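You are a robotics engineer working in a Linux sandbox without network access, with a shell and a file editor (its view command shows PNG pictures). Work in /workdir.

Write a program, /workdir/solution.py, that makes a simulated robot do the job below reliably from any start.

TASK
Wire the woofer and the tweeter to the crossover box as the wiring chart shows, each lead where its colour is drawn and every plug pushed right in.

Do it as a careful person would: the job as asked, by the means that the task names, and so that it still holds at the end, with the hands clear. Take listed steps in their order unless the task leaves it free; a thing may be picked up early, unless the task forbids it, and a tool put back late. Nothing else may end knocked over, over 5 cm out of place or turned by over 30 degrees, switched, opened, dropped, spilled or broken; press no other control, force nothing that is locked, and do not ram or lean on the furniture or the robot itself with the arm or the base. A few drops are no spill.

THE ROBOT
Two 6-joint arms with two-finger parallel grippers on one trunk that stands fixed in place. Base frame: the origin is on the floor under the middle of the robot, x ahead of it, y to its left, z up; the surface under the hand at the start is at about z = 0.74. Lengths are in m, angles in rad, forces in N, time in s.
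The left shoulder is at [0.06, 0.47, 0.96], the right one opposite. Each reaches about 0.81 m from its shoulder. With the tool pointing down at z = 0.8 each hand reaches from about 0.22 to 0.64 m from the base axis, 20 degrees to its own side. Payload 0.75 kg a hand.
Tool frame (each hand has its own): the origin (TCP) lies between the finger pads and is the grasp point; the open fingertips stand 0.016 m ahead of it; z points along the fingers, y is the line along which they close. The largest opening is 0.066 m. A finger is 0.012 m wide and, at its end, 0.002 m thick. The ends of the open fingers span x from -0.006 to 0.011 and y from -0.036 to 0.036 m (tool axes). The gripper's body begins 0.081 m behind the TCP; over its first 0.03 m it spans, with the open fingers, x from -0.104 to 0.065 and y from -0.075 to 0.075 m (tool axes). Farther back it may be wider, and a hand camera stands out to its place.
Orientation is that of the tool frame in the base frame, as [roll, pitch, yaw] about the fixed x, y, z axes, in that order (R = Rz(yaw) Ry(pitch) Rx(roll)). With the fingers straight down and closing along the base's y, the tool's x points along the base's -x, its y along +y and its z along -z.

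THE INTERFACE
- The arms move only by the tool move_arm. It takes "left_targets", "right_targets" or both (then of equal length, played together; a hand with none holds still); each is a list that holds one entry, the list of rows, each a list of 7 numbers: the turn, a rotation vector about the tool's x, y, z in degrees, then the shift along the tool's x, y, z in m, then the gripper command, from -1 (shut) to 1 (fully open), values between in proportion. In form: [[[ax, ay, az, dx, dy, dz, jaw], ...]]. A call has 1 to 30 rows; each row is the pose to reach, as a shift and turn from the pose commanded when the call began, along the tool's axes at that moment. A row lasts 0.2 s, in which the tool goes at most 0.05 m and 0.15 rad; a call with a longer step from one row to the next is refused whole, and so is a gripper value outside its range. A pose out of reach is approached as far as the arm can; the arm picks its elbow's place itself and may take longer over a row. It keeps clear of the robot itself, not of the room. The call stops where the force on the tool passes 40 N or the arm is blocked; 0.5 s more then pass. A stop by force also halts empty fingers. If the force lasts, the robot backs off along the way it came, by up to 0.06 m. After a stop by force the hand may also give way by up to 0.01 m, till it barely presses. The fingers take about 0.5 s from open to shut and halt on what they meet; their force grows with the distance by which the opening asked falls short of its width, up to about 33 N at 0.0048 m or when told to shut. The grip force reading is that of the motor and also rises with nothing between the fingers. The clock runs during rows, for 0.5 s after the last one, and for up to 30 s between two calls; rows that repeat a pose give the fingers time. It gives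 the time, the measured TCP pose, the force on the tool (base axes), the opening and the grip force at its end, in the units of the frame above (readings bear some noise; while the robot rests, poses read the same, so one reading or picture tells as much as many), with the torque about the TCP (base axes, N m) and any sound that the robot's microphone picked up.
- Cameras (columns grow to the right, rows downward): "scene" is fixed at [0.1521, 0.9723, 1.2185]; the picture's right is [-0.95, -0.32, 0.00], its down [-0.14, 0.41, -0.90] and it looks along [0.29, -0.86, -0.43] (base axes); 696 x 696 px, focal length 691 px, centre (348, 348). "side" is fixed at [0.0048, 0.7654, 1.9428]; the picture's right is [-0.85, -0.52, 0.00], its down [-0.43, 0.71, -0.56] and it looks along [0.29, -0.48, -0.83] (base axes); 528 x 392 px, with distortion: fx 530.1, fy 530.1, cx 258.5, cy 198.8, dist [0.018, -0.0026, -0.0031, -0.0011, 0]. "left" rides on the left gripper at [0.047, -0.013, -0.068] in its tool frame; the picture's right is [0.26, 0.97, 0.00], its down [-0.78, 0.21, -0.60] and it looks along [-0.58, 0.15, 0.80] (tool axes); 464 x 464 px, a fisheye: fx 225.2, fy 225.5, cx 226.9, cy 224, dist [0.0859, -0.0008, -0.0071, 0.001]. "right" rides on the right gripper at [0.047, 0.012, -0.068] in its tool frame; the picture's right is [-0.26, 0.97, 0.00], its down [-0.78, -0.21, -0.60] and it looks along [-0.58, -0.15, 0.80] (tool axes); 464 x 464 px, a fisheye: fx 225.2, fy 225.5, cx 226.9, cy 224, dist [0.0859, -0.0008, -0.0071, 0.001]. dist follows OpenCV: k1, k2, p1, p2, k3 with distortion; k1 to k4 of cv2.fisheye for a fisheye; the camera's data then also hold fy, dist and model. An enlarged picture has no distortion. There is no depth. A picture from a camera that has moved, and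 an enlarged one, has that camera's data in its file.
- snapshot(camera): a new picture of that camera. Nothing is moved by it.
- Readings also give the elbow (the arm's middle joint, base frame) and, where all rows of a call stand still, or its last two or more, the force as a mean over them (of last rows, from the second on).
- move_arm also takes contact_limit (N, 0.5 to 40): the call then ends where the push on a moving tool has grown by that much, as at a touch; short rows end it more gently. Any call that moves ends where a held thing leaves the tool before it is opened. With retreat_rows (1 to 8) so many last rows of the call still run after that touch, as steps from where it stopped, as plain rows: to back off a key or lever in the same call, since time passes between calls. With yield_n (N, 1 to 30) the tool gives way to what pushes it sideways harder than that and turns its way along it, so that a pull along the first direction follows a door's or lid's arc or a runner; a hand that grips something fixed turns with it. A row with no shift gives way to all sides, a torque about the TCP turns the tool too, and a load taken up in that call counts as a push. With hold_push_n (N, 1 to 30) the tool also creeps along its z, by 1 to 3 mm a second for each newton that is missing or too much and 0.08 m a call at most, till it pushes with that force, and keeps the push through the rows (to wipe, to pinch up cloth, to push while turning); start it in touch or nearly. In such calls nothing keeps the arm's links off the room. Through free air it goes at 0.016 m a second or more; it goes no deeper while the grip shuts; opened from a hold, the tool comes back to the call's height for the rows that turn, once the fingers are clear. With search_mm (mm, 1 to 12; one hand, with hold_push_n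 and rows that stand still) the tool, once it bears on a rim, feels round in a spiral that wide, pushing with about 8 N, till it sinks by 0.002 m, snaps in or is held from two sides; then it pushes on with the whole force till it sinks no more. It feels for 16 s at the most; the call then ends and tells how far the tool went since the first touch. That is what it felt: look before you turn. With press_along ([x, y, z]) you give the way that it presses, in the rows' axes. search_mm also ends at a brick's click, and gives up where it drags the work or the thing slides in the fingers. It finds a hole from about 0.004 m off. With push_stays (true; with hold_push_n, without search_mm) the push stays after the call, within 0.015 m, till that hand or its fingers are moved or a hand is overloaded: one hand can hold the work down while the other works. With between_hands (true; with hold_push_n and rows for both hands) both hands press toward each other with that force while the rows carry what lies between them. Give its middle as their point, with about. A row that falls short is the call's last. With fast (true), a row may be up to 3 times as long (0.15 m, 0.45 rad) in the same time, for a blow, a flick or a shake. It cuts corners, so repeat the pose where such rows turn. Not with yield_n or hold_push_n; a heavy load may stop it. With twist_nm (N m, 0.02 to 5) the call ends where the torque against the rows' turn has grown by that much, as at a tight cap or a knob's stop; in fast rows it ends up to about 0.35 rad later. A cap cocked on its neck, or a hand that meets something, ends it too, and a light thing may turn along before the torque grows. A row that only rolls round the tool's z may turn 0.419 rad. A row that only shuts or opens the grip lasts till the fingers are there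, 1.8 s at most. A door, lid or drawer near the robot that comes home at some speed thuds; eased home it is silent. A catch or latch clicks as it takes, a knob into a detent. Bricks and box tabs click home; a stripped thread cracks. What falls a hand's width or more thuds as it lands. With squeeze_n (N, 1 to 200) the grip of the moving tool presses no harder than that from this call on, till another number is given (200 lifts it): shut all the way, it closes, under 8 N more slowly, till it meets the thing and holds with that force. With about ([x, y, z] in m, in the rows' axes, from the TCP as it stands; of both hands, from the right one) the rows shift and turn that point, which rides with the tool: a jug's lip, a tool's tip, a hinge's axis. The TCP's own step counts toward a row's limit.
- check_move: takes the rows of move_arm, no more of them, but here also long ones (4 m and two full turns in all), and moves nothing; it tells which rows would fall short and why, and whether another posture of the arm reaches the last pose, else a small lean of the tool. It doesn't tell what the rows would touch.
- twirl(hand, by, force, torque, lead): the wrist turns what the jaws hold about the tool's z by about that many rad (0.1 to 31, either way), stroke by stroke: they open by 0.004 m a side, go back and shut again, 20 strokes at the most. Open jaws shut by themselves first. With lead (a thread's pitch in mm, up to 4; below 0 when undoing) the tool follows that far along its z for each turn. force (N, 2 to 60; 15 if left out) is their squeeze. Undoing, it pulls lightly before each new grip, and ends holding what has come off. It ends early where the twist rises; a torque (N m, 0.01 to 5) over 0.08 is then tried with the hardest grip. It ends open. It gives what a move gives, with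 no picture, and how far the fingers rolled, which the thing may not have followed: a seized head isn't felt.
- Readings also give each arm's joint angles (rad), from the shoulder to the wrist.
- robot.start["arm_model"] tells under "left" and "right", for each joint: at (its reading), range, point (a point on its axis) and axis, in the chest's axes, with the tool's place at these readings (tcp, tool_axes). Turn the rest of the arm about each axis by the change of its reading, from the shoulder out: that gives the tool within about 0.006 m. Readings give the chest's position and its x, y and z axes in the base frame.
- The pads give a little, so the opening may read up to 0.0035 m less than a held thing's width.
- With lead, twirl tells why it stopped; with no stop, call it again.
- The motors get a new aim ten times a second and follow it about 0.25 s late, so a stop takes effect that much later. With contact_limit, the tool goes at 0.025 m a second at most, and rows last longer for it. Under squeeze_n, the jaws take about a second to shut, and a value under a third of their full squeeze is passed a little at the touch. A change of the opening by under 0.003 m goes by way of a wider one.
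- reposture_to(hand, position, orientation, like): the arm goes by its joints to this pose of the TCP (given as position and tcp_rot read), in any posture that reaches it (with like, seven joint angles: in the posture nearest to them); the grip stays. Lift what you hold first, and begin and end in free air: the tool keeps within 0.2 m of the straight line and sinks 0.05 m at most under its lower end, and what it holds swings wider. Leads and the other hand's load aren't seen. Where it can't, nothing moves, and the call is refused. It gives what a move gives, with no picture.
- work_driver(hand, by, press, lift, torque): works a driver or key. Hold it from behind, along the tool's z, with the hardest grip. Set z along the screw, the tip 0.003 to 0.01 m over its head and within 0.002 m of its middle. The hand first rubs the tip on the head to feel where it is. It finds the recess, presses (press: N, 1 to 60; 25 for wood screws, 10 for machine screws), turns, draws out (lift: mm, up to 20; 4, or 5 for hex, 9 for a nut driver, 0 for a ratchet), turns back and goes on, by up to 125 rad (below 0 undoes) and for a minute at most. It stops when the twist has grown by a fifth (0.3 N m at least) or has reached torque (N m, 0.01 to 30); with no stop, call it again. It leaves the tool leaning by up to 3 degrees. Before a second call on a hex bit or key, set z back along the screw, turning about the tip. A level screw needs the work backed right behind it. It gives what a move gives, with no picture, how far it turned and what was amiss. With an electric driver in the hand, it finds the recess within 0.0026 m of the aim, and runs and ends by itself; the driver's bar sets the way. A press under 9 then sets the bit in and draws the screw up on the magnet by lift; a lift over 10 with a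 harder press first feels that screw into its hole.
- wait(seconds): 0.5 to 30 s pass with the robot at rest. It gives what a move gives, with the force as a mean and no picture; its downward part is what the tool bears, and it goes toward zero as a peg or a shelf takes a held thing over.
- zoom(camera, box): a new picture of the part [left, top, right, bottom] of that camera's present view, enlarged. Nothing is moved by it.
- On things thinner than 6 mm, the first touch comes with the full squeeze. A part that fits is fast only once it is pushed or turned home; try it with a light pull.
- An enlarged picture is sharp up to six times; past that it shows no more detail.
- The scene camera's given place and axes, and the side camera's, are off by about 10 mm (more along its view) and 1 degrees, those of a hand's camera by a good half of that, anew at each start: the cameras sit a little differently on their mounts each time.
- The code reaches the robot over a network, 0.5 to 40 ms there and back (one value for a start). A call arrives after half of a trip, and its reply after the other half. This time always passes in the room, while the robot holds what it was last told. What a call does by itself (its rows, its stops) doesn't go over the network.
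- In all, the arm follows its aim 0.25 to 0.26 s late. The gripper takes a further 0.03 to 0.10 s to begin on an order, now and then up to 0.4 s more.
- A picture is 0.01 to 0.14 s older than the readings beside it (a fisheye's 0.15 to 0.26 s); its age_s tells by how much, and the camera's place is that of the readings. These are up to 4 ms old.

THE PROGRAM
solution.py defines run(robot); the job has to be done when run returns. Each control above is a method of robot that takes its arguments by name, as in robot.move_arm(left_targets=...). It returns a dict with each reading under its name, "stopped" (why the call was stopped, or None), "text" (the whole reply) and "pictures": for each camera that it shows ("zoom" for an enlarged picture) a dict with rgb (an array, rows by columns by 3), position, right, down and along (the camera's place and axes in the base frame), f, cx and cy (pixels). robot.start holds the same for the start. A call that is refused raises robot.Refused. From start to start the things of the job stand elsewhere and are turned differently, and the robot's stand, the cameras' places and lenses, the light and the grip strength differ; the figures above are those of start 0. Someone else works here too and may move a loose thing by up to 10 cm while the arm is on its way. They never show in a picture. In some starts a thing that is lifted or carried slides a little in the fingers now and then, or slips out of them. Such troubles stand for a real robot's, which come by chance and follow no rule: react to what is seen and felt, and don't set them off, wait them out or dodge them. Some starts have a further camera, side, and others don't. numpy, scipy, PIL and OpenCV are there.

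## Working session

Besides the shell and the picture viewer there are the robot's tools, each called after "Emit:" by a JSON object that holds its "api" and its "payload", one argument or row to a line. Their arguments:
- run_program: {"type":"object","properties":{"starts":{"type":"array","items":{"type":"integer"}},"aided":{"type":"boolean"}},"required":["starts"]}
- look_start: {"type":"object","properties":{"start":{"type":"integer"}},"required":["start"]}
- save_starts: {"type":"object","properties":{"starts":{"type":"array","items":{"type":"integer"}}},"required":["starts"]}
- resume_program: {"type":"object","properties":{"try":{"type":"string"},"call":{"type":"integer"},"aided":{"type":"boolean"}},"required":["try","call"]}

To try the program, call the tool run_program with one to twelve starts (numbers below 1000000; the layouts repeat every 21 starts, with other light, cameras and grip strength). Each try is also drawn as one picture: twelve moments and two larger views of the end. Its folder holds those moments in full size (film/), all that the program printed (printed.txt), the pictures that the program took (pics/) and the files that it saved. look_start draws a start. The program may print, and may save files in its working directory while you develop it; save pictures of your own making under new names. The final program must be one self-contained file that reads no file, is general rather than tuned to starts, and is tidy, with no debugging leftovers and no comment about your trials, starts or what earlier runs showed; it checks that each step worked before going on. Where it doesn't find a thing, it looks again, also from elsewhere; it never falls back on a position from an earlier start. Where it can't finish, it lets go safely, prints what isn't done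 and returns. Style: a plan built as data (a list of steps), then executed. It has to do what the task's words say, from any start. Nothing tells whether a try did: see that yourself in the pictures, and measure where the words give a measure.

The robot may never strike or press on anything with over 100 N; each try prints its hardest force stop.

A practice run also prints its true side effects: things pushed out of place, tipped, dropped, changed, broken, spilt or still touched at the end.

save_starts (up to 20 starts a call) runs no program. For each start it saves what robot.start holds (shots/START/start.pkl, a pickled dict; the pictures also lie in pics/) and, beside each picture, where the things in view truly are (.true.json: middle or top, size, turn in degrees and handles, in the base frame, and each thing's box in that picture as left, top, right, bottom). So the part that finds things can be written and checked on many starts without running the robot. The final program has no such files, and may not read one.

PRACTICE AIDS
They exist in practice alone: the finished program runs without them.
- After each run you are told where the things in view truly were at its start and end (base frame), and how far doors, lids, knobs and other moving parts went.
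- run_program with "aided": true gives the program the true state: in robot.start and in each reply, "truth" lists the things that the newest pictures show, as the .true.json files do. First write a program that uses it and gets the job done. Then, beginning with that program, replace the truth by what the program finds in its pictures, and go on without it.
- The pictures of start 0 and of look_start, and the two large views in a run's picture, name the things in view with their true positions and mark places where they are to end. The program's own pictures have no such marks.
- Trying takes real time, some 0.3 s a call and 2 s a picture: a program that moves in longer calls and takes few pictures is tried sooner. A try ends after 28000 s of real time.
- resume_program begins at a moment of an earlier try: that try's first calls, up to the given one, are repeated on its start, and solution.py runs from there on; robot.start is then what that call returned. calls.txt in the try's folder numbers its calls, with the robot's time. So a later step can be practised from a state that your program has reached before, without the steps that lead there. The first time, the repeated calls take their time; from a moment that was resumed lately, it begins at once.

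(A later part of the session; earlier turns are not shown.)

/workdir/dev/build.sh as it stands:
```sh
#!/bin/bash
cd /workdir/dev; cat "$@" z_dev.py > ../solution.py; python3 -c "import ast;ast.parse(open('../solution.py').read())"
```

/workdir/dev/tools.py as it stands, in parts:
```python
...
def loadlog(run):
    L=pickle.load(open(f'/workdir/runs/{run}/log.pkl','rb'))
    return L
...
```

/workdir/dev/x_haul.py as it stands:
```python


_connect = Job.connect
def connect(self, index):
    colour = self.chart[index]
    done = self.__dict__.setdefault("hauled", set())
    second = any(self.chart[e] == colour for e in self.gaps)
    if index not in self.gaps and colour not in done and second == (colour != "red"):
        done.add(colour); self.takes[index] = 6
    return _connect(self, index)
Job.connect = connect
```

```bash
cd /workdir/dev; cat b_arm.py; cat c_bench.py; cat tl.py; cat z_dev.py
```

```text
# ---------------------------------------------------------------- an arm

JOINTS = [0, 1, 3, 4, 5, 6]
FRICTION = np.array([2.5, 16, 6.5, 2, 3, 2]) * 1e-3
FRICTION_TORQUES = np.array([0.5, 1.8, 2.1, 0.25, 1.4, 0.1])
STIFFNESS = np.array([170, 265, 300, 70, 150, 30])
FULL_OPENING = 66 * MM
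WRIST = 0.2
HAND_DOWN = np.diag([-1.0, 1, -1, 1])


def hand_pose(position, yaw=0.0, pitch=0.0, lean=0.0):
    """The fingers down, then pitched ahead, leant about the heading, and turned to it."""
    return level(position, yaw) @ pose(turn=(lean, 0, 0)) @ pose(turn=(0, -pitch, 0)) @ HAND_DOWN


def shifted(T, by):
    return pose(by) @ T


def drawn_up(tool, height):
    """The tool, drawn back along its fingers till it is that much higher."""
    return tool @ pose((0, 0, height / tool[2, 2]))


def jaw_for(opening):
    return float(min(1, 2 * opening / FULL_OPENING - 1))


def between(start, goal, pace, turn_pace):
    """Even steps from start (left out) to goal."""
    shift, turn = goal[:3, 3] - start[:3, 3], turn_of(inv(start) @ goal)
    count = max(1, int(np.ceil(max(np.linalg.norm(shift) / pace, np.linalg.norm(turn) / turn_pace))))
    return [shifted(start @ pose(turn=turn * k / count), shift * k / count) for k in range(1, count + 1)]


class Arm:
    """An arm with its camera. Poses are the tool's true ones, as far as the joints' offsets are known."""

    def __init__(self, robot, side):
        self.robot, self.side = robot, side
        self.outward = 1 if side == "left" else -1
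        model, chest = robot.start["arm_model"][side], np.array(robot.start["chest position"])
        self.zero = np.array(model["at"])[JOINTS]
        self.limits = np.array(model["range"])[JOINTS]
        self.points = np.array(model["point"])[JOINTS] + chest
        self.axes = unit(np.array(model["axis"])[JOINTS])
        self.tool_zero = pose(model["tcp"] + chest, Rotation.from_matrix(np.transpose(model["tool_axes"])).as_rotvec())
        turn = Rotation.from_euler("xyz", [-36.6, 0, 90 - 14.8 * self.outward], degrees=True)
        self.mount = pose(MM * np.array([47.4, -12.5 * self.outward, -67.5]), turn.as_rotvec())
        self.lens = View(robot.start["pictures"][side], np.eye(4))
        self.offsets = np.zeros(6)
        self.sag = np.zeros(6)
        self.friction = FRICTION.copy()
        self.heading = np.zeros(6)
        self.jaw = 1.0
        self.take(robot.start)
        self.command = self.read_pose

    def forward(self, angles):
        """The tool's pose at these joint angles, and its Jacobian."""
        T, axes, points = np.eye(4), [], []
        for axis, point, angle in zip(self.axes, self.points, angles - self.zero):
            axes.append(T[:3, :3] @ axis)
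            points.append(apply(T, point))
            link = pose(turn=axis * angle)
            link[:3, 3] = point - link[:3, :3] @ point
            T = T @ link
        T = T @ self.tool_zero
        return T, np.r_[np.cross(axes, T[:3, 3] - points).T, np.transpose(axes)]

    def inverse(self, goal, angles):
        """The joint angles for a pose, sought from the given ones."""
        for _ in range(30):
            T, slope = self.forward(angles)
            miss = np.r_[goal[:3, 3] - T[:3, 3], turn_of(goal @ inv(T))]
            if np.abs(miss).max() < 1e-5:
                break
            step = np.linalg.solve(slope.T @ slope + 1e-5 * np.eye(6), slope.T @ miss)
            angles = angles + step / max(1, np.abs(step).max() / 0.4)
        return angles

    def take(self, reply):
        self.reply = reply
        turn = Rotation.from_euler("xyz", reply[self.side + "_tcp_rot"])
        self.read_pose = pose(reply[self.side + "_position"], turn.as_rotvec())
        self.read = self.inverse(self.read_pose, np.array(reply[self.side + "_joint angles"])[JOINTS])
        self.opening = reply[self.side + "_grip_width"]

    @property
    def tool(self):
        return self.forward(self.read + self.offsets)[0]

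    @property
    def force(self):
        return np.array(self.reply.get(self.side + "_mean force", self.reply[self.side + "_wrist_force"]))

    @property
    def tug(self):
        """How hard something pulls at the tool, beyond what the joints' friction can show."""
        slope = self.forward(self.read)[1].T / FRICTION_TORQUES[:, None]
        shares = slope @ np.r_[self.force, self.reply[self.side + "_torque"]]
        return np.linalg.norm(np.linalg.pinv(slope[:, :3]) @ (shares - np.clip(shares, -1, 1)))

    def heard(self, sound):
        return sound in (self.reply.get("heard") or "")

    def send(self, commands, rest=0):
        """Plays commanded poses, then rests for so many rows."""
        path = [self.command]
        for command in commands:
            path += between(path[-1], command, 0.045, 0.135)
        path = path[1:] + path[-1:] * rest
        for first in range(0, len(path), 30):
            steps = [inv(self.command) @ T for T in path[first:first + 30]]
            rows = [[*(turn_of(T) / DEG).tolist(), *T[:3, 3].tolist(), self.jaw] for T in steps]
            self.take(self.robot.move_arm(**{self.side + "_targets": [rows]}))
            self.command = self.command @ steps[-1]
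            note("send", side=self.side, command=self.command, read=self.read, reply=self.reply, n=len(rows))  #DEV
            if self.reply["stopped"]:
                self.command, self.heading = self.read_pose, np.zeros(6)
                raise Trouble(f"the {self.side} arm {self.reply['stopped']}")
            if "out of reach" in self.reply["text"]:
                self.command = self.forward(self.read + self.sag + self.heading * self.friction)[0]
                raise Trouble(f"the {self.side} arm fell short")

    def orders(self, goals, pace):
        """The commands that lead through the goals, each joint led by as much as friction holds it back."""
        angles, at, commands = self.read + self.offsets, self.tool, []
        for goal in goals:
            for T in between(at, goal, pace, max(3 * pace, 0.03)):
                before, angles = angles, self.inverse(T, angles)
                self.heading = np.where(np.abs(angles - before) > 4e-4, np.sign(angles - before), self.heading)
                led = angles - self.offsets + self.sag + self.heading * self.friction
                commands.append(self.forward(np.clip(led, *(self.limits + (0.03, -0.03)).T))[0])
            at = goal
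        return commands

    def go(self, *goals, opening=None, pace=0.03, rest=2, gain=1.0, free=True):
        """Moves along straight lines through the goals, and learns that share of how far the joints lag."""
        if opening is not None:
            self.jaw = jaw_for(opening)
        heading, read = self.heading, self.read
        self.send(self.orders(goals, pace), rest)
        if free and abs(self.force[2]) > 13:
            what = "bears on something" if self.force[2] > 0 else "is held down"
            self.relax(self.sag)
            raise Trouble(f"the {self.side} hand {what}")
        lag = self.inverse(self.command, self.read) - self.read
        short = (lag - self.sag) * self.heading - self.friction
        if np.abs(self.read - read).max() < 0.03:
            learnt = self.friction + (heading * self.heading < 0) * short * [0.1, 0.4, 0.2, 0.1, 0.1, 0.1]
            self.friction = np.clip(learnt, FRICTION / 2, FRICTION * 1.6)
        self.sag = self.sag + gain * (lag - self.heading * self.friction - self.sag)
        note("go", side=self.side, goal=goals[-1], tool=self.tool, heading=self.heading, lag=lag, friction=self.friction, want=self.inverse(goals[-1], self.read + self.offsets) - self.offsets, read=self.read, sag=self.sag)  #DEV

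    def give_way(self, load):
        """Eases the joints' lead by as much as takes this load off the tool."""
        self.sag = self.sag + self.forward(self.read)[1][:3].T @ load / STIFFNESS

    def relax(self, sag):
        """Stops pressing: the arm stays where it is, with the sag that it had in free air."""
        self.sag, self.heading = sag, np.zeros(6)
        self.send([self.forward(self.read + sag)[0]], 1)

    def posture(self, goal):
        """The joint angles for a pose, with the elbow up and the wrist bent down."""
        way = apply(goal, (0, 0, -WRIST)) - self.points[1]
        waist = -self.outward * np.arctan2(way[1], way[0])
        roll = waist + self.outward * np.arctan2(-goal[0, 1], goal[1, 1])
        angles = self.inverse(goal, np.array([waist, 0.3, 1.5, 0, 1.1, roll]))
        return (angles + np.pi) % (2 * np.pi) - np.pi

    def strain(self, goal):
        """0 for a pose that the arm takes with ease, over 1 for one that it should not try."""
        stretch = (np.linalg.norm(apply(goal, (0, 0, -WRIST)) - self.points[1]) - 0.55) / 0.045
        if stretch > 1.3:
            return (2 * stretch) ** 2
        angles = self.posture(goal) - self.offsets
        room = np.minimum(angles - self.limits[:, 0], self.limits[:, 1] - angles).min()
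        return max(0, stretch, (0.5 - angles[4]) / 0.35, (0.3 - room) / 0.25, (0.13 - room) / 0.05) ** 2

    def route(self, goal, height):
        """The poses that lead up to that height and across to above the goal, turning the way that the joints can."""
        start = self.tool
        first, last = (shifted(T, (0, 0, max(0, height - T[2, 3]))) for T in (start, goal))
        goals = [first]
        if np.linalg.norm(turn_of(inv(start) @ goal)) > 0.6:
            for share in (0.25, 0.5, 0.75):
                goals.append(self.forward((self.read + self.offsets) * (1 - share) + self.posture(last) * share)[0])
                goals[-1][:3, 3] = first[:3, 3] * (1 - share) + last[:3, 3] * share
        return goals + [last]

    def travel(self, goal, height, opening=None, rest=2):
        """Goes up to that height, across, and down to the goal."""
        goals = self.route(goal, height)
        if apart(self.tool, goals[-1]) > 0.1 and goal[2, 3] < height - 0.02:
            self.go(*goals, opening=opening, rest=1)
            goals = []
        self.go(*goals, goal, opening=opening, rest=rest)

    def grip(self, opening):
        self.jaw = jaw_for(opening)
        self.send([self.command], 2)

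    def look(self, at=None, size=0.0):
        """A new view from the hand's camera, enlarged to size about a point if one is given."""
        place = self.tool @ self.mount
        if at is None:
            picture = self.robot.snapshot(camera=self.side)["pictures"][self.side]
        else:
            half = np.clip(self.lens.focal[0] * size / 2 / np.linalg.norm(at - place[:3, 3]), 40, 150)
            middle = np.clip(self.lens.pixels(apply(inv(place), at)), half, len(self.lens.rgb) - half)
            box = np.r_[middle - half, middle + half].round().astype(int).tolist()
            picture = self.robot.zoom(camera=self.side, box=box)["pictures"]["zoom"]
        view = View(picture, place)
        view.hidden += hull_mask(view, finger_solids(self.tool, self.opening), 1)
        note("look", side=self.side, view=view, tool=self.tool, read=self.read, opening=self.opening, mount=self.mount, offsets=self.offsets)  #DEV
        return view


# ---------------------------------------------------------------- the boxes


def upright(T):
    """The pose of a pair of sockets, set level and at its known height."""
    return level([*T[:2, 3], TABLE + SOCKET_HEIGHT], yaw_of(T))


class Sighting:
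    """A pair of sockets as one arm saw it."""

    def __init__(self, arm, fit):
        self.arm, self.read, self.from_tool = arm, arm.read, inv(arm.tool) @ fit.pose
        self.distance = np.linalg.norm(self.from_tool[:3, 3])
        floor = np.diag(np.r_[[0.5 * MM] * 3, [0.15 * DEG] * 3] ** 2)
        self.weight = np.linalg.cholesky(np.linalg.inv(fit.covariance + floor)).T

    @property
    def pose(self):
        return self.arm.forward(self.read + self.arm.offsets)[0] @ self.from_tool


def group_sightings(sightings):
    """The sightings in groups of one pair each, from left to right. The nearest ones found the groups."""
    groups = []
    for sighting in sorted(sightings, key=lambda s: s.distance):
        gaps = [abs(group[0].pose[1, 3] - sighting.pose[1, 3]) for group in groups]
        if min(gaps, default=1) < 0.06:
            groups[np.argmin(gaps)].append(sighting)
        elif min(gaps, default=1) > 0.08 and sighting.distance < 0.33 and len(groups) < 4:
            groups.append([sighting])
    return sorted(groups, key=lambda group: -group[0].pose[1, 3])


def calibrate(arms, sightings):
    """Sets the joints' offsets so that all sightings agree; gives the pairs from left to right."""
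    groups = group_sightings(sightings)
    weights = np.array([s.weight for group in groups for s in group])

    def unpack(x):
        for arm, offsets in zip(arms, x[:12].reshape(2, 6)):
            arm.offsets = offsets
        return [level([px, py, TABLE + SOCKET_HEIGHT], yaw) for px, py, yaw in x[12:].reshape(-1, 3)]

    def misses(x):
        gaps = np.array([inv(pair) @ s.pose for pair, group in zip(unpack(x), groups) for s in group])
        gaps = np.c_[gaps[:, :3, 3], Rotation.from_matrix(gaps[:, :3, :3]).as_rotvec()]
        return np.r_[np.einsum("nij,nj->ni", weights, gaps).ravel(), x[:12] / 0.03]

    first = [arm.offsets for arm in arms] + [[*g[0].pose[:2, 3], yaw_of(g[0].pose)] for g in groups]
    return unpack(least_squares(misses, np.concatenate(first), x_scale=0.01, loss="soft_l1", f_scale=2, ftol=1e-3).x)


# ---------------------------------------------------------------- holds and leads

CABLE_LENGTH = 0.33
BEND = 0.057
TAIL = 25 * MM
AJAR = 25 * MM
SEATED = pose((-FRONT, 0, 0))
HAND_BODY = MM * np.array([[x, side * y, -81] for x, y in ((-104, 25), (-20, 75), (20, 75), (65, 25))
                           for side in (1, -1)])


@dataclass
class Hold:
    """How the plug for a socket is taken and held."""
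    cost: float
    arm: Arm
    index: int
    taken: np.ndarray  # its pose in the tool frame as meant; plug is that as last seen
    lean: float = 0.0  # its roll in the socket
    skew: float = 0.0  # how far the shutting fingers turn it on the table
    opening: float = AJAR

    def __post_init__(self):
        self.plug = self.taken

    def tool_at(self, plug):
        return plug @ pose(turn=(0, 0, self.skew)) @ inv(self.taken)


def easiest(holds):
    return min(holds, key=lambda hold: hold.cost)


def plug_in_hand(pitch, back=2 * MM):
    """A plug's pose in the frame of a tool that takes it from the table at this pitch, so far behind its middle."""
    pad = np.array([3.4 * MM, 0, 16 * MM - (5.6 * MM - 5.2 * MM * np.sin(pitch)) / np.cos(pitch)])
    return pose(pad) @ inv(hand_pose((-back, 0, 0), pitch=pitch))


def squared_up(plug):
    """A plug's pose in the tool frame once the shut fingers have set it straight."""
    return pose(plug[:3, 3] * [1, 0, 1]) @ inv(hand_pose((0, 0, 0), pitch=np.arctan2(plug[2, 0], -plug[0, 0])))


def lying(T):
    """The pose of a plug, set flat on the table."""
    return level([*T[:2, 3], TABLE + HALF_WIDTH], yaw_of(T))


def hand_points(tool, opening):
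    """Points all over the fingers and the body of a hand."""
    fingers = finger_solids(tool, opening)
    between_corners = [(share * solid[:, None] + (1 - share) * solid[None]).reshape(-1, 3)
                       for solid in fingers[:2] for share in (0.15, 0.3, 0.45)]
    return np.concatenate([*between_corners, *fingers[2:], apply(tool, HAND_BODY)])


def room_by_plugs(points, plugs):
    """The least distance from these points to the barrels of these plugs."""
    gaps = [1.0]
    for plug in plugs:
        x, y, z = apply(inv(plug), points).T
        gaps.append(np.linalg.norm([x - np.clip(x, -0.016, 0.011), y, z], axis=0).min() - HALF_WIDTH)
    return min(gaps)


def even_curve(first, second, bulge):
    """A lead's line from the middle of one plug to that of the other, where both keep their directions."""
    t = np.linspace(0, 1, 60)[:, None]
    knots = [apply(T, (-back, 0, 0)) for T, back in ((first, TAIL), (first, bulge), (second, bulge), (second, TAIL))]
    cable = np.c_[(1 - t) ** 3, 3 * t * (1 - t) ** 2, 3 * t ** 2 * (1 - t), t ** 3] @ knots
    return np.r_[np.linspace(first[:3, 3], cable[0], 6), cable, np.linspace(cable[-1], second[:3, 3], 6)]


def swung_curve(plugged, loose, bulge):
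    """The same where one plug is in its socket: the lead bends once behind that one, and swings the other into line."""
    end = apply(inv(plugged), loose[:3, 3])
    ends = np.array([-TAIL, complex(end[0], abs(end[1]))])
    middle = complex(-bulge, 0.24 * abs(end[1]))
    touches = np.angle(ends - middle) + np.arccos(np.minimum(1, BEND / np.abs(ends - middle))) * (-1, 1)
    bend = middle + BEND * np.exp(1j * np.linspace(touches[0], touches[1] - 2 * np.pi, 40))
    line = np.r_[np.linspace(0, ends[0], 6), np.linspace(ends[0], bend[0], 25), bend,
                 np.linspace(bend[-1], ends[1], 40)]
    return apply(plugged, np.c_[line.real, line.imag * np.copysign(1, end[1]), np.zeros(len(line))])


def lead_line(first, second):
    """Where a lead with its plugs at these poses will lie, seen from above."""
    low, high = sorted((first, second), key=lambda T: T[2, 3])
    curve, length = (swung_curve, 0.39) if high[2, 3] - low[2, 3] > 0.02 else (even_curve, 0.37)
    for bulge in np.arange(0.05, 0.3, 0.005):
        line = curve(high, low, bulge)
        if np.linalg.norm(np.diff(line, axis=0), axis=1).sum() > length:
            break
    pins = [np.linspace(end, end + TAIL * unit(end - behind), 6) for end, behind in (line[:2], line[:-3:-1])]
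    return np.concatenate([line, *pins])[:, :2]


def clearance(plug, lines):
    """How far the middle of a plug is from the nearest of these lines."""
    return min((np.linalg.norm(line - plug[:2, 3], axis=1).min() for line in lines), default=1.0)


def nearness(plug, lines, reach):
    return np.exp(-(clearance(plug, lines) / reach) ** 2)


def hooked_leads(ends, lies):
    """The inner and the outer sockets of each two leads that get wired apart and lie close enough to be hooked."""
    lines = {(first, second): lead_line(lies[first], lies[second]) for first, second in ends}
    return [({left[1], right[0]}, {left[0], right[1]}) for left in lines for right in lines
            if left[1] < right[0] and np.linalg.norm(lines[left][:, None] - lines[right], axis=2).min() < 0.04]


def wiring_order(chart, lies, goals):
    """The sockets in the order in which the leads get least in the way of the plugs still to be taken.

    Hooked leads drag each other's inner plugs about, and run taut once all their four plugs are in.
    """
    ends = {colour: [index for index in range(8) if chart[index] == colour] for colour in COLOURS}
    hooks = hooked_leads(ends.values(), lies)

    @cache
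    def hindrance(index, colour, placed):
        line = lead_line(*(goals[end] if end in placed else lies[end] for end in ends[colour]))
        near = partial(nearness, lies[index], [line])
        in_loop = cv2.pointPolygonTest(cv2.convexHull(np.float32(line)), tuple(lies[index][:2, 3]), False) > 0
        if len(placed) < 2:
            return 1.2 * near(0.04) + 0.35 * in_loop if placed else 0.5 * near(0.015)
        stretch = max(0, sum(apart(goals[index], goals[end]) for end in placed) - 0.25)
        return np.tanh(2.2 * near(0.035)) + 15 * stretch * in_loop

    @cache
    def best(done):
        choices = []
        for rank, index in enumerate(sorted(set(range(8)) - done)):
            cost = 0.02 * rank + sum(hindrance(index, colour, done & frozenset(ends[colour]))
                                     for colour in COLOURS if colour != chart[index])
            cost += sum(len(inner - done) * (index in outer) + 2 * (inner | outer <= done) for inner, outer in hooks)
            for twin in set(ends[chart[index]]) - done - {index}:
                uncrossed = (goals[index][1, 3] - lies[twin][1, 3]) * np.sign(twin - index)
                cost += 3 * max(0, apart(goals[index], lies[twin]) - 0.22) + 1.5 * np.clip(1 - uncrossed / 0.06, 0, 1.5)
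            later, order = best(done | {index})
            choices.append((cost + later, [index] + order))
        return min(choices, default=(0, []))

    return best(frozenset())[1]
"""tl.py RUN [first last]: a timeline of a run"""
from tools import *
run=sys.argv[1]
if not os.path.exists('/workdir/runs/'+run): run=os.path.basename(sorted(glob.glob('/workdir/runs/'+run+'*'))[-1])
L=loadlog(run)
a=int(sys.argv[2]) if len(sys.argv)>2 else 0; b=int(sys.argv[3]) if len(sys.argv)>3 else 10**6
full=len(sys.argv)>4
t=0; steps=[]
K=np.r_[[1000]*3,[57.3]*3]
def flush():
    global steps
    if steps:
        r=[e for e in steps if e['what']=='run']; p=[e for e in steps if e['what']=='push']
        if full:
            for e in steps: print('     ',e['call'],e['what'],(e['tip']*1000).round(1),e['force'].round(1),round(e.get('owed',0)*1000,1))
        elif p: print(f"    {steps[0]['call']}-{steps[-1]['call']} run->{(r[-1]['tip']*1000).round(1) if r else ''} push n={len(p)} end {(p[-1]['tip']*1000).round(1)} F {p[-1]['force'].round(0)} minFx {min(e['force'][0] for e in p):.0f} owed {p[-1]['owed']*1000:.1f}")
    steps=[]
for e in L:
    if e['kind']=='send': t=e['reply']['t']
    if not a<=e['call']<=b: continue
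    k=e['kind']
    if k=='step' and e['what'] in('run','push'): steps.append(e); continue
    if k in('send','go','look'):
        if k=='send' and e['reply']['stopped']: flush(); print('   ',e['call'],'STOP',e['reply']['stopped'][:100])
        continue
    flush()
    if k=='step': print(e['call'],f't={t:.0f}',e['name'])
    elif k=='trouble': print('   ',e['call'],'TROUBLE',e['text'][:150])
    elif k=='hold': print('   ',e['call'],'hold',e['side'],f"cost {e['cost']:.2f} lean {e['lean']*57.3:.0f} pitch {np.arctan2(e['plug'][2,0],-e['plug'][0,0])*57.3:.0f}",*([f"skew {e['skew']*57.3:.0f} op {e['opening']*1000:.0f} at",(e['at'][:2,3]*1000).round(),round(np.arctan2(e['at'][1,0],e['at'][0,0])*57.3)] if 'skew' in e else []))
    elif k=='fit' and (full or e['what'] in('gap',) or e['share']<0.7): print('   ',e['call'],e['what'],e.get('index',''),e.get('colour',''),f"{e['share']:.2f}",(e['change']*K).round(1))
    elif k=='tug' and (full or e['tug']>3): print('   ',e['call'],'tug',round(e['tug'],1),e['force'].round(1))
    elif k=='lay': print('   ',e['call'],'lay',(e['at'][:3,3]*1000).round(),'->',(e['spot'][:2,3]*1000).round())
    elif k=='plugs' and full: print('   ',e['call'],'plugs',[(c,round(s,2),(T[:2,3]*1000).round(),round(np.arctan2(T[1,0],T[0,0])*57.3)) for c,s,T,_ in e['found']])
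flush(); print('t',t)

#DEV-BEGIN
import pickle, traceback
from copy import deepcopy
np.set_printoptions(linewidth=200, suppress=True, precision=1)
LOG = []
LAST = {}


def note(kind, **what):
    if "reply" in what:
        what["truth"] = what["reply"].get("truth")
        what["reply"] = {k: v for k, v in what["reply"].items() if k not in ("pictures", "truth", "arm_model")}
    if "view" in what:
        what.pop("view")
        what.update(pic=LAST["pic"], truth=LAST["truth"])
    LOG.append(dict(kind=kind, call=LAST.get("n", 0), **deepcopy(what)))


class Spy:
    def __init__(self, robot):
        self.r, self.start, self.Refused = robot, robot.start, robot.Refused

    def __getattr__(self, name):
        def call(**kw):
            reply = getattr(self.r, name)(**kw)
            LAST["n"] = LAST.get("n", 0) + 1
            if reply.get("pictures"):
                pic = dict(list(reply["pictures"].values())[0])
                pic["rgb"] = cv2.imencode(".png", pic["rgb"])[1]
                LAST.update(pic=pic, truth=reply.get("truth"))
            return reply
        return call


_run = run


def run(robot):
    note("start", start={k: v for k, v in robot.start.items() if k != "pictures"}, lens={s: {k: v for k, v in robot.start["pictures"][s].items() if k != "rgb"} for s in ("left", "right") if s in robot.start.get("pictures", {})})
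    try:
        _run(Spy(robot))
    except Exception:
        print(traceback.format_exc())
    try:
        for cam in ("scene",):
            p = robot.snapshot(camera=cam)
            note("end", truth=p.get("truth"))
    except Exception:
        pass
    pickle.dump(LOG, open("log.pkl", "wb"))
#DEV-END
```

```bash
cd /workdir/dev; ./build.sh a_vision.py b_arm.py c_bench.py d_job.py x_haul.py; python3 tl.py 051_start537; python3 tl.py 051_start558
```

```text
0 t=0 the hand cameras
4 t=7 the boxes
33 t=47 the chart
36 t=55 the leads
46 t=80 the yellow plug in HIGH +
    48 hold right cost 0.09 lean 0 pitch 16 skew 0 op 25 at [357. -50.] -28
    73-88 run->[-1.7  1.1  0.9] push n=12 end [18.   0.3  0.2] F [-12.  -1.   1.] minFx -12 owed 10.3
    93 gap 4  0.95 [-0.1 -0.1  0.   0.4 -0.  -0.5]
93 t=129 the black plug in LOW -
    98 hold left cost 0.15 lean -10 pitch 16 skew 0 op 25 at [382.  68.] 44
    124-140 run->[-2.   0.6 -0.1] push n=13 end [18.1 -0.   0.1] F [-15.   3.   2.] minFx -15 owed 12.4
    145 gap 3  0.87 [ 0.1  0.3 -0.  22.1  0.1  0.3]
145 t=190 the plug for woofer - out of the way
147 t=194 the red plug in LOW +
    149 hold left cost 0.22 lean -0 pitch 16 skew 12 op 25 at [330. 206.] -25
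    177-192 run->[-0.9  0.2  0.6] push n=12 end [17.6 -0.5 -0.3] F [-16.   5.   5.] minFx -16 owed 11.5
    197 gap 2  0.98 [-0.1 -0.1  0.1 -1.   0.   0.1]
197 t=246 the black plug in woofer -
    199 hold left cost 0.09 lean -0 pitch 16 skew 0 op 25 at [337. 109.] 36
    229-243 run->[-2.5 -1.9  1.2] push n=11 end [18.  -0.2 -0.1] F [-13.   2.   3.] minFx -13 owed 6.9
    248 gap 1  0.90 [ 0.   0.1  0.  -1.9 -0.2  0.3]
248 t=297 the red plug in woofer +
    252 hold left cost 0.09 lean -0 pitch 16 skew 0 op 25 at [347. 209.] 46
    277-292 run->[-1.8  0.7  0.6] push n=12 end [17.8 -0.1  0.6] F [-19.   0.   3.] minFx -19 owed 10.4
    297 gap 0  0.98 [ 0.2  0.1  0.1 -6.6  0.2 -0.2]
297 t=350 the plug for tweeter - out of the way
    300 hold right cost 0.00 lean 0 pitch 3 skew 0 op 25 at [ 323. -120.] -50
    313 lay [294. -82. 790.] -> [ 376. -162.]
323 t=381 the blue plug in HIGH -
    325 hold right cost 0.09 lean 0 pitch 16 skew 0 op 25 at [ 389. -193.] -28
    338 TROUBLE the blue plug in HIGH -: the fingers are 15 mm apart, which is not the width of a plug
    339 lay [ 349. -170.  791.] -> [ 381. -110.]
349 t=413 the blue plug in HIGH -
    351 hold right cost 0.00 lean 0 pitch 3 skew 0 op 25 at [ 379. -111.] -12
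    364 lay [ 334. -104.  791.] -> [ 337. -164.]
    374 hold right cost 0.09 lean 0 pitch 16 skew 0 op 25 at [ 336. -168.] -20
    391 TROUBLE the blue plug in HIGH -: the fingers are 15 mm apart, which is not the width of a plug
    392 lay [ 290. -152.  794.] -> [337. -92.]
403 t=478 the blue plug in HIGH -
    405 hold right cost 0.09 lean 0 pitch 16 skew 0 op 25 at [341. -95.] 3
    431-446 run->[-2.1  1.1  0.3] push n=12 end [17.9 -0.2 -0.2] F [-13.  -1.   1.] minFx -13 owed 10.1
    451 gap 5  0.94 [ 0.  -0.  -0.  -0.1  0.1 -0.6]
451 t=525 the blue plug in tweeter +
    453 hold right cost 0.09 lean 0 pitch 16 skew 0 op 25 at [ 354. -260.] -41
    479-492 run->[-1.7  1.4  0.8] push n=10 end [17.5 -0.2  0.3] F [-16.  -1.   3.] minFx -16 owed 5.8
    497 gap 6  1.00 [-0.   0.1 -0.   1.1 -0.  -0.3]
497 t=571 the yellow plug in tweeter -
    501 hold right cost 0.09 lean 0 pitch 16 skew 0 op 25 at [273. -83.] -41
    534-547 run->[-2.7 -0.2  0.2] push n=10 end [17.9 -0.   0.8] F [-12.   0.   1.] minFx -12 owed 4.4
    552 gap 7  0.98 [ 0.2  0.2 -0.   4.8  0.1 -0.4]
552 t=623 a look at tweeter
    554 gap 6  0.98 [ 0.   0.1  0.  -2.3  0.1  0.2]
    554 gap 7  0.92 [ 0.5  0.1 -0.  -3.9 -0.1 -0.4]
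554 t=625 a look at HIGH
    556 gap 4  0.98 [ 0.2  0.3  0.1 -1.4  0.3 -0.2]
    556 gap 5  0.89 [ 0.3 -0.  -0.   1.5 -0.  -0.4]
556 t=628 a look at LOW
    559 gap 2  1.00 [ 0.   0.2  0.1 -3.   0.2  0.1]
    559 gap 3  0.88 [ 0.1 -0.2  0.2 -7.4 -0.1  1. ]
559 t=636 a look at woofer
    561 gap 0  0.98 [  0.2   0.    0.  -10.7   0.1   0.1]
    561 gap 1  0.81 [  0.1  -0.2  -0.  -31.    0.    0.1]
561 t=640 the hands clear
t 643.1
0 t=0 the hand cameras
4 t=8 the boxes
33 t=48 the chart
36 t=56 the leads
46 t=81 the yellow plug in HIGH +
    48 hold right cost 0.09 lean 0 pitch 16 skew 0 op 25 at [359. -49.] -27
    73-89 run->[-1.3  1.   0.7] push n=13 end [18.4  0.1 -0.2] F [-10.   4.   8.] minFx -11 owed 12.8
    94 gap 4  0.98 [-0.2  0.1 -0.  -1.  -0.  -0.7]
94 t=131 the black plug in LOW -
    99 hold left cost 0.15 lean -10 pitch 16 skew 0 op 25 at [387.  72.] 46
    125-132 run->[-2.   0.  -0.2] push n=4 end [ 1.3 -0.7 -0.8] F [-6.  4.  3.] minFx -6 owed 6.7
    139-155 run->[-1.4  0.1  1.4] push n=13 end [17.5  0.9 -0.1] F [-16.   5.   3.] minFx -16 owed 13.6
    160 gap 3  0.78 [-0.2  0.2  0.  -4.4 -0.1  0.8]
160 t=210 the plug for woofer - out of the way
162 t=213 the red plug in LOW +
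    164 hold left cost 0.22 lean -0 pitch 16 skew 12 op 25 at [330. 207.] -24
    191-206 run->[-2.3  0.4  0.1] push n=12 end [17.6  1.  -0.2] F [-16.   1.   1.] minFx -16 owed 10.1
    211 gap 2  0.98 [ 0.2  0.4  0.1 -0.2  0.2 -0.6]
211 t=267 the black plug in woofer -
    213 hold left cost 0.09 lean -0 pitch 16 skew 0 op 25 at [340. 110.] 37
    243-257 run->[-1.3 -1.7  1.5] push n=11 end [17.8  1.2 -0.1] F [-16.   2.   1.] minFx -16 owed 8.5
    262 gap 1  0.94 [ 0.1  0.2  0.   2.9 -0.2  0.5]
262 t=318 the red plug in woofer +
    264 hold left cost 0.09 lean -0 pitch 16 skew 0 op 25 at [374. 236.] 43
    289-303 run->[-1.9  0.5 -0. ] push n=11 end [17.4  0.8 -0.2] F [-18.   0.   6.] minFx -18 owed 8.3
    308 gap 0  0.97 [-0.1 -0.1  0.   0.1  0.1  0.3]
308 t=367 the plug for tweeter - out of the way
    311 hold right cost 0.00 lean 0 pitch 3 skew 0 op 25 at [ 325. -119.] -50
    324 lay [295. -81. 791.] -> [ 379. -161.]
334 t=399 the blue plug in HIGH -
    336 hold right cost 0.09 lean 0 pitch 16 skew 0 op 25 at [ 391. -192.] -26
    349 TROUBLE the blue plug in HIGH -: the fingers are 15 mm apart, which is not the width of a plug
    350 lay [ 349. -170.  791.] -> [ 383. -110.]
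360 t=432 the blue plug in HIGH -
    362 hold right cost 0.00 lean 0 pitch 3 skew 0 op 25 at [ 383. -116.] 0
    375 lay [ 334. -116.  791.] -> [ 339. -176.]
    385 hold right cost 0.09 lean 0 pitch 16 skew 0 op 25 at [ 334. -178.] -22
    398 TROUBLE the blue plug in HIGH -: the fingers are 15 mm apart, which is not the width of a plug
    399 lay [ 291. -158.  791.] -> [339. -98.]
410 t=494 the blue plug in HIGH -
    412 hold right cost 0.09 lean 0 pitch 16 skew 0 op 25 at [344. -99.] 2
    426 hold  blue 0.51 [-3.6 -0.3  2.   0.3  0.6  0.3]
    426 TROUBLE the blue plug in HIGH -: another lead seems to be between the fingers with the blue plug
    427 lay [ 294. -101.  794.] -> [ 361. -221.]
440 t=530 the blue plug in HIGH -
    442 hold right cost 0.09 lean 0 pitch 16 skew 0 op 25 at [ 357. -223.] -28
    469-485 run->[-1.7  1.6 -0. ] push n=13 end [18.5 -0.4 -0.1] F [-15.  -3.   3.] minFx -15 owed 12.3
    490 gap 5  0.97 [ 0.2 -0.1  0.   0.3  0.1 -0.4]
490 t=578 the blue plug in tweeter +
    492 hold right cost 0.09 lean 0 pitch 16 skew 0 op 25 at [ 355. -259.] -41
    518-532 run->[-1.9  0.4  0.7] push n=11 end [17.8 -0.   0. ] F [-13.   1.   0.] minFx -13 owed 7.8
    537 gap 6  0.98 [-0.1 -0.  -0.  -0.1 -0.  -0.5]
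537 t=627 the yellow plug in tweeter -
    539 hold right cost 0.09 lean 0 pitch 16 skew 0 op 25 at [ 330. -180.] -44
    553 TROUBLE the yellow plug in tweeter -: another lead seems to be between the fingers with the yellow plug
    554 lay [ 298. -144.  793.] -> [ 401. -284.]
568 t=658 the yellow plug in tweeter -
    570 hold right cost 0.09 lean 0 pitch 16 skew 0 op 25 at [ 388. -264.] -46
    593 pair 3  0.68 [ 0.  -0.5 -0.4  0.  -0.1  0.1]
    596-609 run->[-2.9  0.9  1.1] push n=10 end [17.6 -0.2  0.9] F [-12.  -1.   2.] minFx -12 owed 4.5
    614 gap 7  1.00 [ 0.3  0.1  0.   1.9 -0.  -0.2]
614 t=706 a look at tweeter
    616 gap 6  0.92 [-0.   0.2  0.  -2.1  0.2  0.2]
    616 gap 7  0.91 [ 0.3 -0.   0.1 18.7 -0.  -0.5]
616 t=708 a look at HIGH
    618 gap 4  0.98 [-0.   0.3  0.1 -2.3  0.3 -0.3]
    618 gap 5  0.84 [ 0.4 -0.   0.1 17.9 -0.1 -0. ]
618 t=711 a look at LOW
    621 gap 2  1.00 [ 0.   0.2  0.1 -2.2  0.1  0.2]
    621 gap 3  0.81 [ 0.2 -0.1  0.   5.6  0.1  1.2]
621 t=720 a look at woofer
    623 gap 0  0.96 [ 0.  -0.   0.  -4.5 -0.1  0.4]
    623 gap 1  0.83 [ 0.2 -0.1  0.   1.9 -0.1  0.6]
623 t=723 the hands clear
t 726.5
```

Emit:
{"api": "run_program", "payload": {
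  "starts": [609,621,614,612],
  "aided": true
}}

```text
start 609: the program ran to its end; ended at 885 s after 765 calls; force stops 0; side effects: none; picture: runs/052_start609/film.png
truly, at the start (base frame, m): red test lead middle [0.345, 0.389, 0.743]; red plug middle [0.413, 0.482, 0.746], turned -56.0 degrees; red plug middle [0.457, 0.415, 0.746], turned -56.0 degrees; black test lead middle [0.321, 0.172, 0.743]; black plug middle [0.385, 0.268, 0.746], turned -54.0 degrees; black plug middle [0.432, 0.203, 0.746], turned -54.0 degrees; yellow test lead middle [0.337, 0.053, 0.743]; yellow plug middle [0.441, 0.102, 0.746], turned -85.0 degrees; yellow plug middle [0.447, 0.022, 0.746], turned -85.0 degrees; blue test lead middle [0.26, -0.128, 0.742]; blue plug middle [0.357, -0.067, 0.746], turned -78.0 degrees; blue plug middle [0.374, -0.145, 0.746], turned -78.0 degrees; crossover box middle [0.573, 0.136, 0.782], turned -90.0 degrees; tweeter test box middle [0.597, -0.121, 0.784], turned -89.0 degrees; woofer test box middle [0.595, 0.369, 0.784], turned -86.0 degrees
truly, at the end (base frame, m): red test lead middle [0.396, 0.308, 0.76]; red plug middle [0.507, 0.389, 0.78], turned -86.0 degrees; red plug middle [0.487, 0.223, 0.78], turned -89.0 degrees; black test lead middle [0.399, 0.256, 0.759]; black plug middle [0.511, 0.337, 0.78], turned -87.0 degrees; black plug middle [0.488, 0.171, 0.78], turned -89.0 degrees; yellow test lead middle [0.414, -0.023, 0.774]; yellow plug middle [0.511, -0.148, 0.78], turned -89.0 degrees; yellow plug middle [0.49, 0.095, 0.78], turned 91.0 degrees; blue test lead middle [0.398, -0.033, 0.76]; blue plug middle [0.491, 0.043, 0.78], turned -89.0 degrees; blue plug middle [0.51, -0.096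, 0.78], turned -89.0 degrees; thumb nut middle [0.36, -0.435, 0.747], turned -90.0 degrees; thumb nut middle [0.39, -0.51, 0.747], turned -90.0 degrees; grey coil middle [0.44, -0.425, 0.749], turned -65.0 degrees; thumb nut middle [0.46, -0.51, 0.747], turned -90.0 degrees
the yellow plug in tweeter -: the left arm fell short
the blue plug in tweeter +: the blue plug does not come out of the socket HIGH -
All eight plugs are right in.

start 621: the program ran to its end; ended at 961 s after 832 calls; force stops 0; side effects: none; picture: runs/052_start621/film.png
truly, at the start (base frame, m): red test lead middle [0.257, 0.286, 0.743]; red plug middle [0.371, 0.278, 0.746], turned -114.0 degrees; red plug middle [0.338, 0.205, 0.746], turned -114.0 degrees; black test lead middle [0.246, 0.054, 0.744]; black plug middle [0.343, 0.114, 0.746], turned -78.0 degrees; black plug middle [0.359, 0.037, 0.746], turned -79.0 degrees; yellow test lead middle [0.256, -0.032, 0.744]; yellow plug middle [0.367, -0.051, 0.746], turned -117.0 degrees; yellow plug middle [0.332, -0.12, 0.746], turned -121.0 degrees; blue test lead middle [0.287, -0.18, 0.743]; blue plug middle [0.401, -0.194, 0.746], turned -117.0 degrees; blue plug middle [0.364, -0.265, 0.746], turned -117.0 degrees; woofer test box middle [0.523, 0.225, 0.784], turned -93.0 degrees; crossover box middle [0.534, -0.027, 0.782], turned -93.0 degrees; tweeter test box middle [0.547, -0.264, 0.784], turned -90.0 degrees
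truly, at the end (base frame, m): red test lead middle [0.348, 0.16, 0.758]; red plug middle [0.438, 0.255, 0.78], turned -92.0 degrees; red plug middle [0.453, 0.067, 0.78], turned -93.0 degrees; black test lead middle [0.345, 0.111, 0.76]; black plug middle [0.436, 0.203, 0.78], turned -92.0 degrees; black plug middle [0.45, 0.015, 0.78], turned -93.0 degrees; yellow test lead middle [0.361, -0.174, 0.763]; yellow plug middle [0.446, -0.061, 0.78], turned -93.0 degrees; yellow plug middle [0.461, -0.29, 0.78], turned -90.0 degrees; blue test lead middle [0.355, -0.174, 0.762]; blue plug middle [0.443, -0.112, 0.78], turned -93.0 degrees; blue plug middle [0.461, -0.238, 0.78], turned -90.0 degrees; thumb nut middle [0.31, -0.585, 0.747], turned -90.0 degrees; grey coil middle [0.39, -0.575, 0.749], turned -65.0 degrees; new diaphragm middle [0.335, 0.605, 0.748], turned -98.0 degrees; cream coil middle [0.485, -0.555, 0.753], turned -105.0 degrees
All eight plugs are right in.

start 614: the program ran to its end; ended at 1193 s after 1038 calls; force stops 0; side effects: none; picture: runs/052_start614/film.png
truly, at the start (base frame, m): red test lead middle [0.257, 0.287, 0.743]; red plug middle [0.372, 0.287, 0.746], turned -111.0 degrees; red plug middle [0.344, 0.212, 0.746], turned -111.0 degrees; black test lead middle [0.244, 0.102, 0.743]; black plug middle [0.357, 0.125, 0.746], turned -99.0 degrees; black plug middle [0.344, 0.046, 0.746], turned -99.0 degrees; yellow test lead middle [0.273, -0.093, 0.743]; yellow plug middle [0.376, -0.043, 0.746], turned -85.0 degrees; yellow plug middle [0.384, -0.122, 0.746], turned -85.0 degrees; blue test lead middle [0.316, -0.339, 0.743]; blue plug middle [0.384, -0.247, 0.746], turned -57.0 degrees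; blue plug middle [0.428, -0.314, 0.746], turned -57.0 degrees; tweeter test box middle [0.55, -0.265, 0.784], turned -90.0 degrees; crossover box middle [0.534, -0.026, 0.782], turned -97.0 degrees; woofer test box middle [0.537, 0.224, 0.784], turned -96.0 degrees
truly, at the end (base frame, m): red test lead middle [0.359, 0.173, 0.759]; red plug middle [0.455, 0.259, 0.78], turned -96.0 degrees; red plug middle [0.46, 0.074, 0.78], turned -97.0 degrees; black test lead middle [0.353, 0.121, 0.759]; black plug middle [0.449, 0.207, 0.78], turned -96.0 degrees; black plug middle [0.453, 0.023, 0.78], turned -97.0 degrees; yellow test lead middle [0.366, -0.173, 0.762]; yellow plug middle [0.444, -0.053, 0.78], turned -97.0 degrees; yellow plug middle [0.464, -0.291, 0.78], turned -90.0 degrees; blue test lead middle [0.349, -0.174, 0.758]; blue plug middle [0.437, -0.104, 0.78], turned -97.0 degrees; blue plug middle [0.464, -0.239, 0.78], turned -90.0 degrees; thumb nut middle [0.31, -0.585, 0.747], turned -90.0 degrees; grey coil middle [0.39, -0.575, 0.749], turned -65.0 degrees; new diaphragm middle [0.335, 0.605, 0.748], turned -98.0 degrees; cream coil middle [0.485, -0.555, 0.753], turned -105.0 degrees
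the black plug in woofer -: the fingers are 15 mm apart, which is not the width of a plug
the black plug in woofer -: the fingers do not get round the black plug
the black plug in woofer -: the fingers are 15 mm apart, which is not the width of a plug
the black plug in woofer -: the fingers are 15 mm apart, which is not the width of a plug
All eight plugs are right in.

start 612: the program ran to its end; ended at 1040 s after 916 calls; force stops 0; side effects: none; picture: runs/052_start612/film.png
truly, at the start (base frame, m): red test lead middle [0.316, 0.106, 0.743]; red plug middle [0.404, 0.18, 0.746], turned -70.0 degrees; red plug middle [0.431, 0.104, 0.746], turned -70.0 degrees; black test lead middle [0.272, -0.023, 0.743]; black plug middle [0.384, -0.003, 0.746], turned -97.0 degrees; black plug middle [0.372, -0.085, 0.747], turned -104.0 degrees; yellow test lead middle [0.32, -0.128, 0.743]; yellow plug middle [0.431, -0.126, 0.746], turned -110.0 degrees; yellow plug middle [0.411, -0.205, 0.746], turned -111.0 degrees; blue test lead middle [0.284, -0.259, 0.743]; blue plug middle [0.398, -0.251, 0.746], turned -106.0 degrees; blue plug middle [0.376, -0.328, 0.746], turned -106.0 degrees; woofer test box middle [0.6, 0.185, 0.784], turned -90.0 degrees; crossover box middle [0.588, -0.069, 0.782], turned -89.0 degrees
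truly, at the end (base frame, m): red test lead middle [0.427, 0.082, 0.764]; red plug middle [0.514, 0.211, 0.78], turned -89.0 degrees; red plug middle [0.501, 0.02, 0.78], turned -89.0 degrees; black test lead middle [0.412, 0.072, 0.767]; black plug middle [0.514, 0.159, 0.78], turned -90.0 degrees; black plug middle [0.502, -0.032, 0.78], turned -90.0 degrees; yellow test lead middle [0.413, -0.227, 0.768]; yellow plug middle [0.503, -0.108, 0.78], turned -89.0 degrees; yellow plug middle [0.508, -0.347, 0.78], turned -93.0 degrees; blue test lead middle [0.406, -0.223, 0.759]; blue plug middle [0.504, -0.16, 0.78], turned -90.0 degrees; blue plug middle [0.51, -0.295, 0.78], turned -93.0 degrees; new diaphragm middle [0.385, 0.555, 0.748], turned -98.0 degrees; thumb nut middle [0.36, -0.635, 0.747], turned -90.0 degrees; grey coil middle [0.44, -0.625, 0.749], turned -65.0 degrees; reject tray middle [0.525, 0.535, 0.752], turned -90.0 degrees
the yellow plug in HIGH +: another lead seems to be between the fingers with the yellow plug
the yellow plug in HIGH +: the fingers do not get round the yellow plug
the black plug in woofer -: the right arm fell short
letting go: a lead pulls at the black plug
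All eight plugs are right in.
```

```bash
cd /workdir/dev; cat > t100.py <<'EOF'
from tools import *
for run in sorted(glob.glob('/workdir/runs/'+sys.argv[1]+'_*')):
    run=os.path.basename(run); L=loadlog(run); print(run)
    for i,e in enumerate(L):
        if e['kind']=='pulled':
            print('  ',e['call'],e['heard'],(e['tip']*1000).round(1),e['force'].round(1))
EOF
python3 t100.py 052
```

```text
052_start609
   94 pop [-2.8 -1.1  2.2] [ 4.7 -1.4 -2.6]
   398 pop [-3.9  1.9 -3.5] [ 4.7 -4.8  0.1]
   558 None [5.3 3.9 1.8] [12.  -7.1 -4.6]
   559 None [ 9.8  0.4 -4.8] [-20.6  15.9   7.1]
052_start612
   379 pop [-4.  -0.6 -1.1] [ 5.8  6.7 -2.5]
   549 pop [-4.4 -0.4 -0.8] [ 5.5  4.1 -2.5]
   649 pop [-4.9  0.7 -3. ] [ 6.3  5.6 -2.2]
052_start614
   217 pop [-3.7  1.7 -2.8] [ 4.9 -6.2 -2.1]
   607 pop [-2.5  1.6  3.8] [ 4.4  5.1 -2.8]
   706 pop [-2.2  0.6  1.9] [ 4.7  6.3 -2.5]
052_start621
   261 pop [-3.3  0.9 -3.3] [ 5.  -6.1 -2. ]
   469 pop [-2.8  1.6  0.1] [ 3.8  4.5 -2.4]
   569 pop [-2.3  1.1 -1.5] [ 3.9  5.2 -3. ]
```

```bash
cd /workdir/dev; cat show.py | head -40; python3 show.py 051_start537 297:410
```

```text
"""show.py RUN first last [cols size]: the looks of a run with the fits made on them"""
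from tools import *
from types import SimpleNamespace as S
g=ns('a_vision.py')
run=sys.argv[1]
if not os.path.exists('/workdir/runs/'+run): run=os.path.basename(sorted(glob.glob('/workdir/runs/'+run+'*'))[-1])
L=loadlog(run)
sel=sys.argv[2]
cols=int(sys.argv[3]) if len(sys.argv)>3 else 4; size=int(sys.argv[4]) if len(sys.argv)>4 else 400
looks=[i for i,e in enumerate(L) if e['kind']=='look']
if ':' in sel:
    a,b=sel.split(':'); a=int(a or 0); b=int(b or 10**6)
    pick=looks[a:] if a<0 else [i for i in looks if a<=L[i]['call']<=b]
else: pick=[i for i in looks if str(L[i]['call']) in sel.split(',')]
ims=[]
for i in pick:
    e=L[i]; v=g['View'](pic_of(e),e['tool']@e['mount'])
    v.hidden+=g['hull_mask'](v,g['finger_solids'](e['tool'],e['opening']),1)
    fits=[];txt=f"{e['call']} {e['side']} op{e['opening']*1000:.1f}"
    for f in L[i+1:]:
        if f['kind']=='look': break
        if 'fits' in f:
            fits+=[S(pose=a,points=b,good=c,seen=d) for a,b,c,d in f['fits']]
            if f['kind']=='fit': txt+=f"\n{f['what']} {f['share']:.2f} "+(np.array2string(f['change']*np.r_[[1000]*3,[57.3]*3],precision=1) if 'change' in f else '')
            else: txt+='\n'+' '.join(f"{c} {s:.2f}/{sh:.2f}" for c,s,_,sh in f['found'])
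    ims.append(draw(v,fits,hidden=v.hidden,text=txt,gamma=0.7,k=size/464))
montage(ims,min(cols,len(ims)),size)
print(len(ims),'pictures')
17 pictures
```

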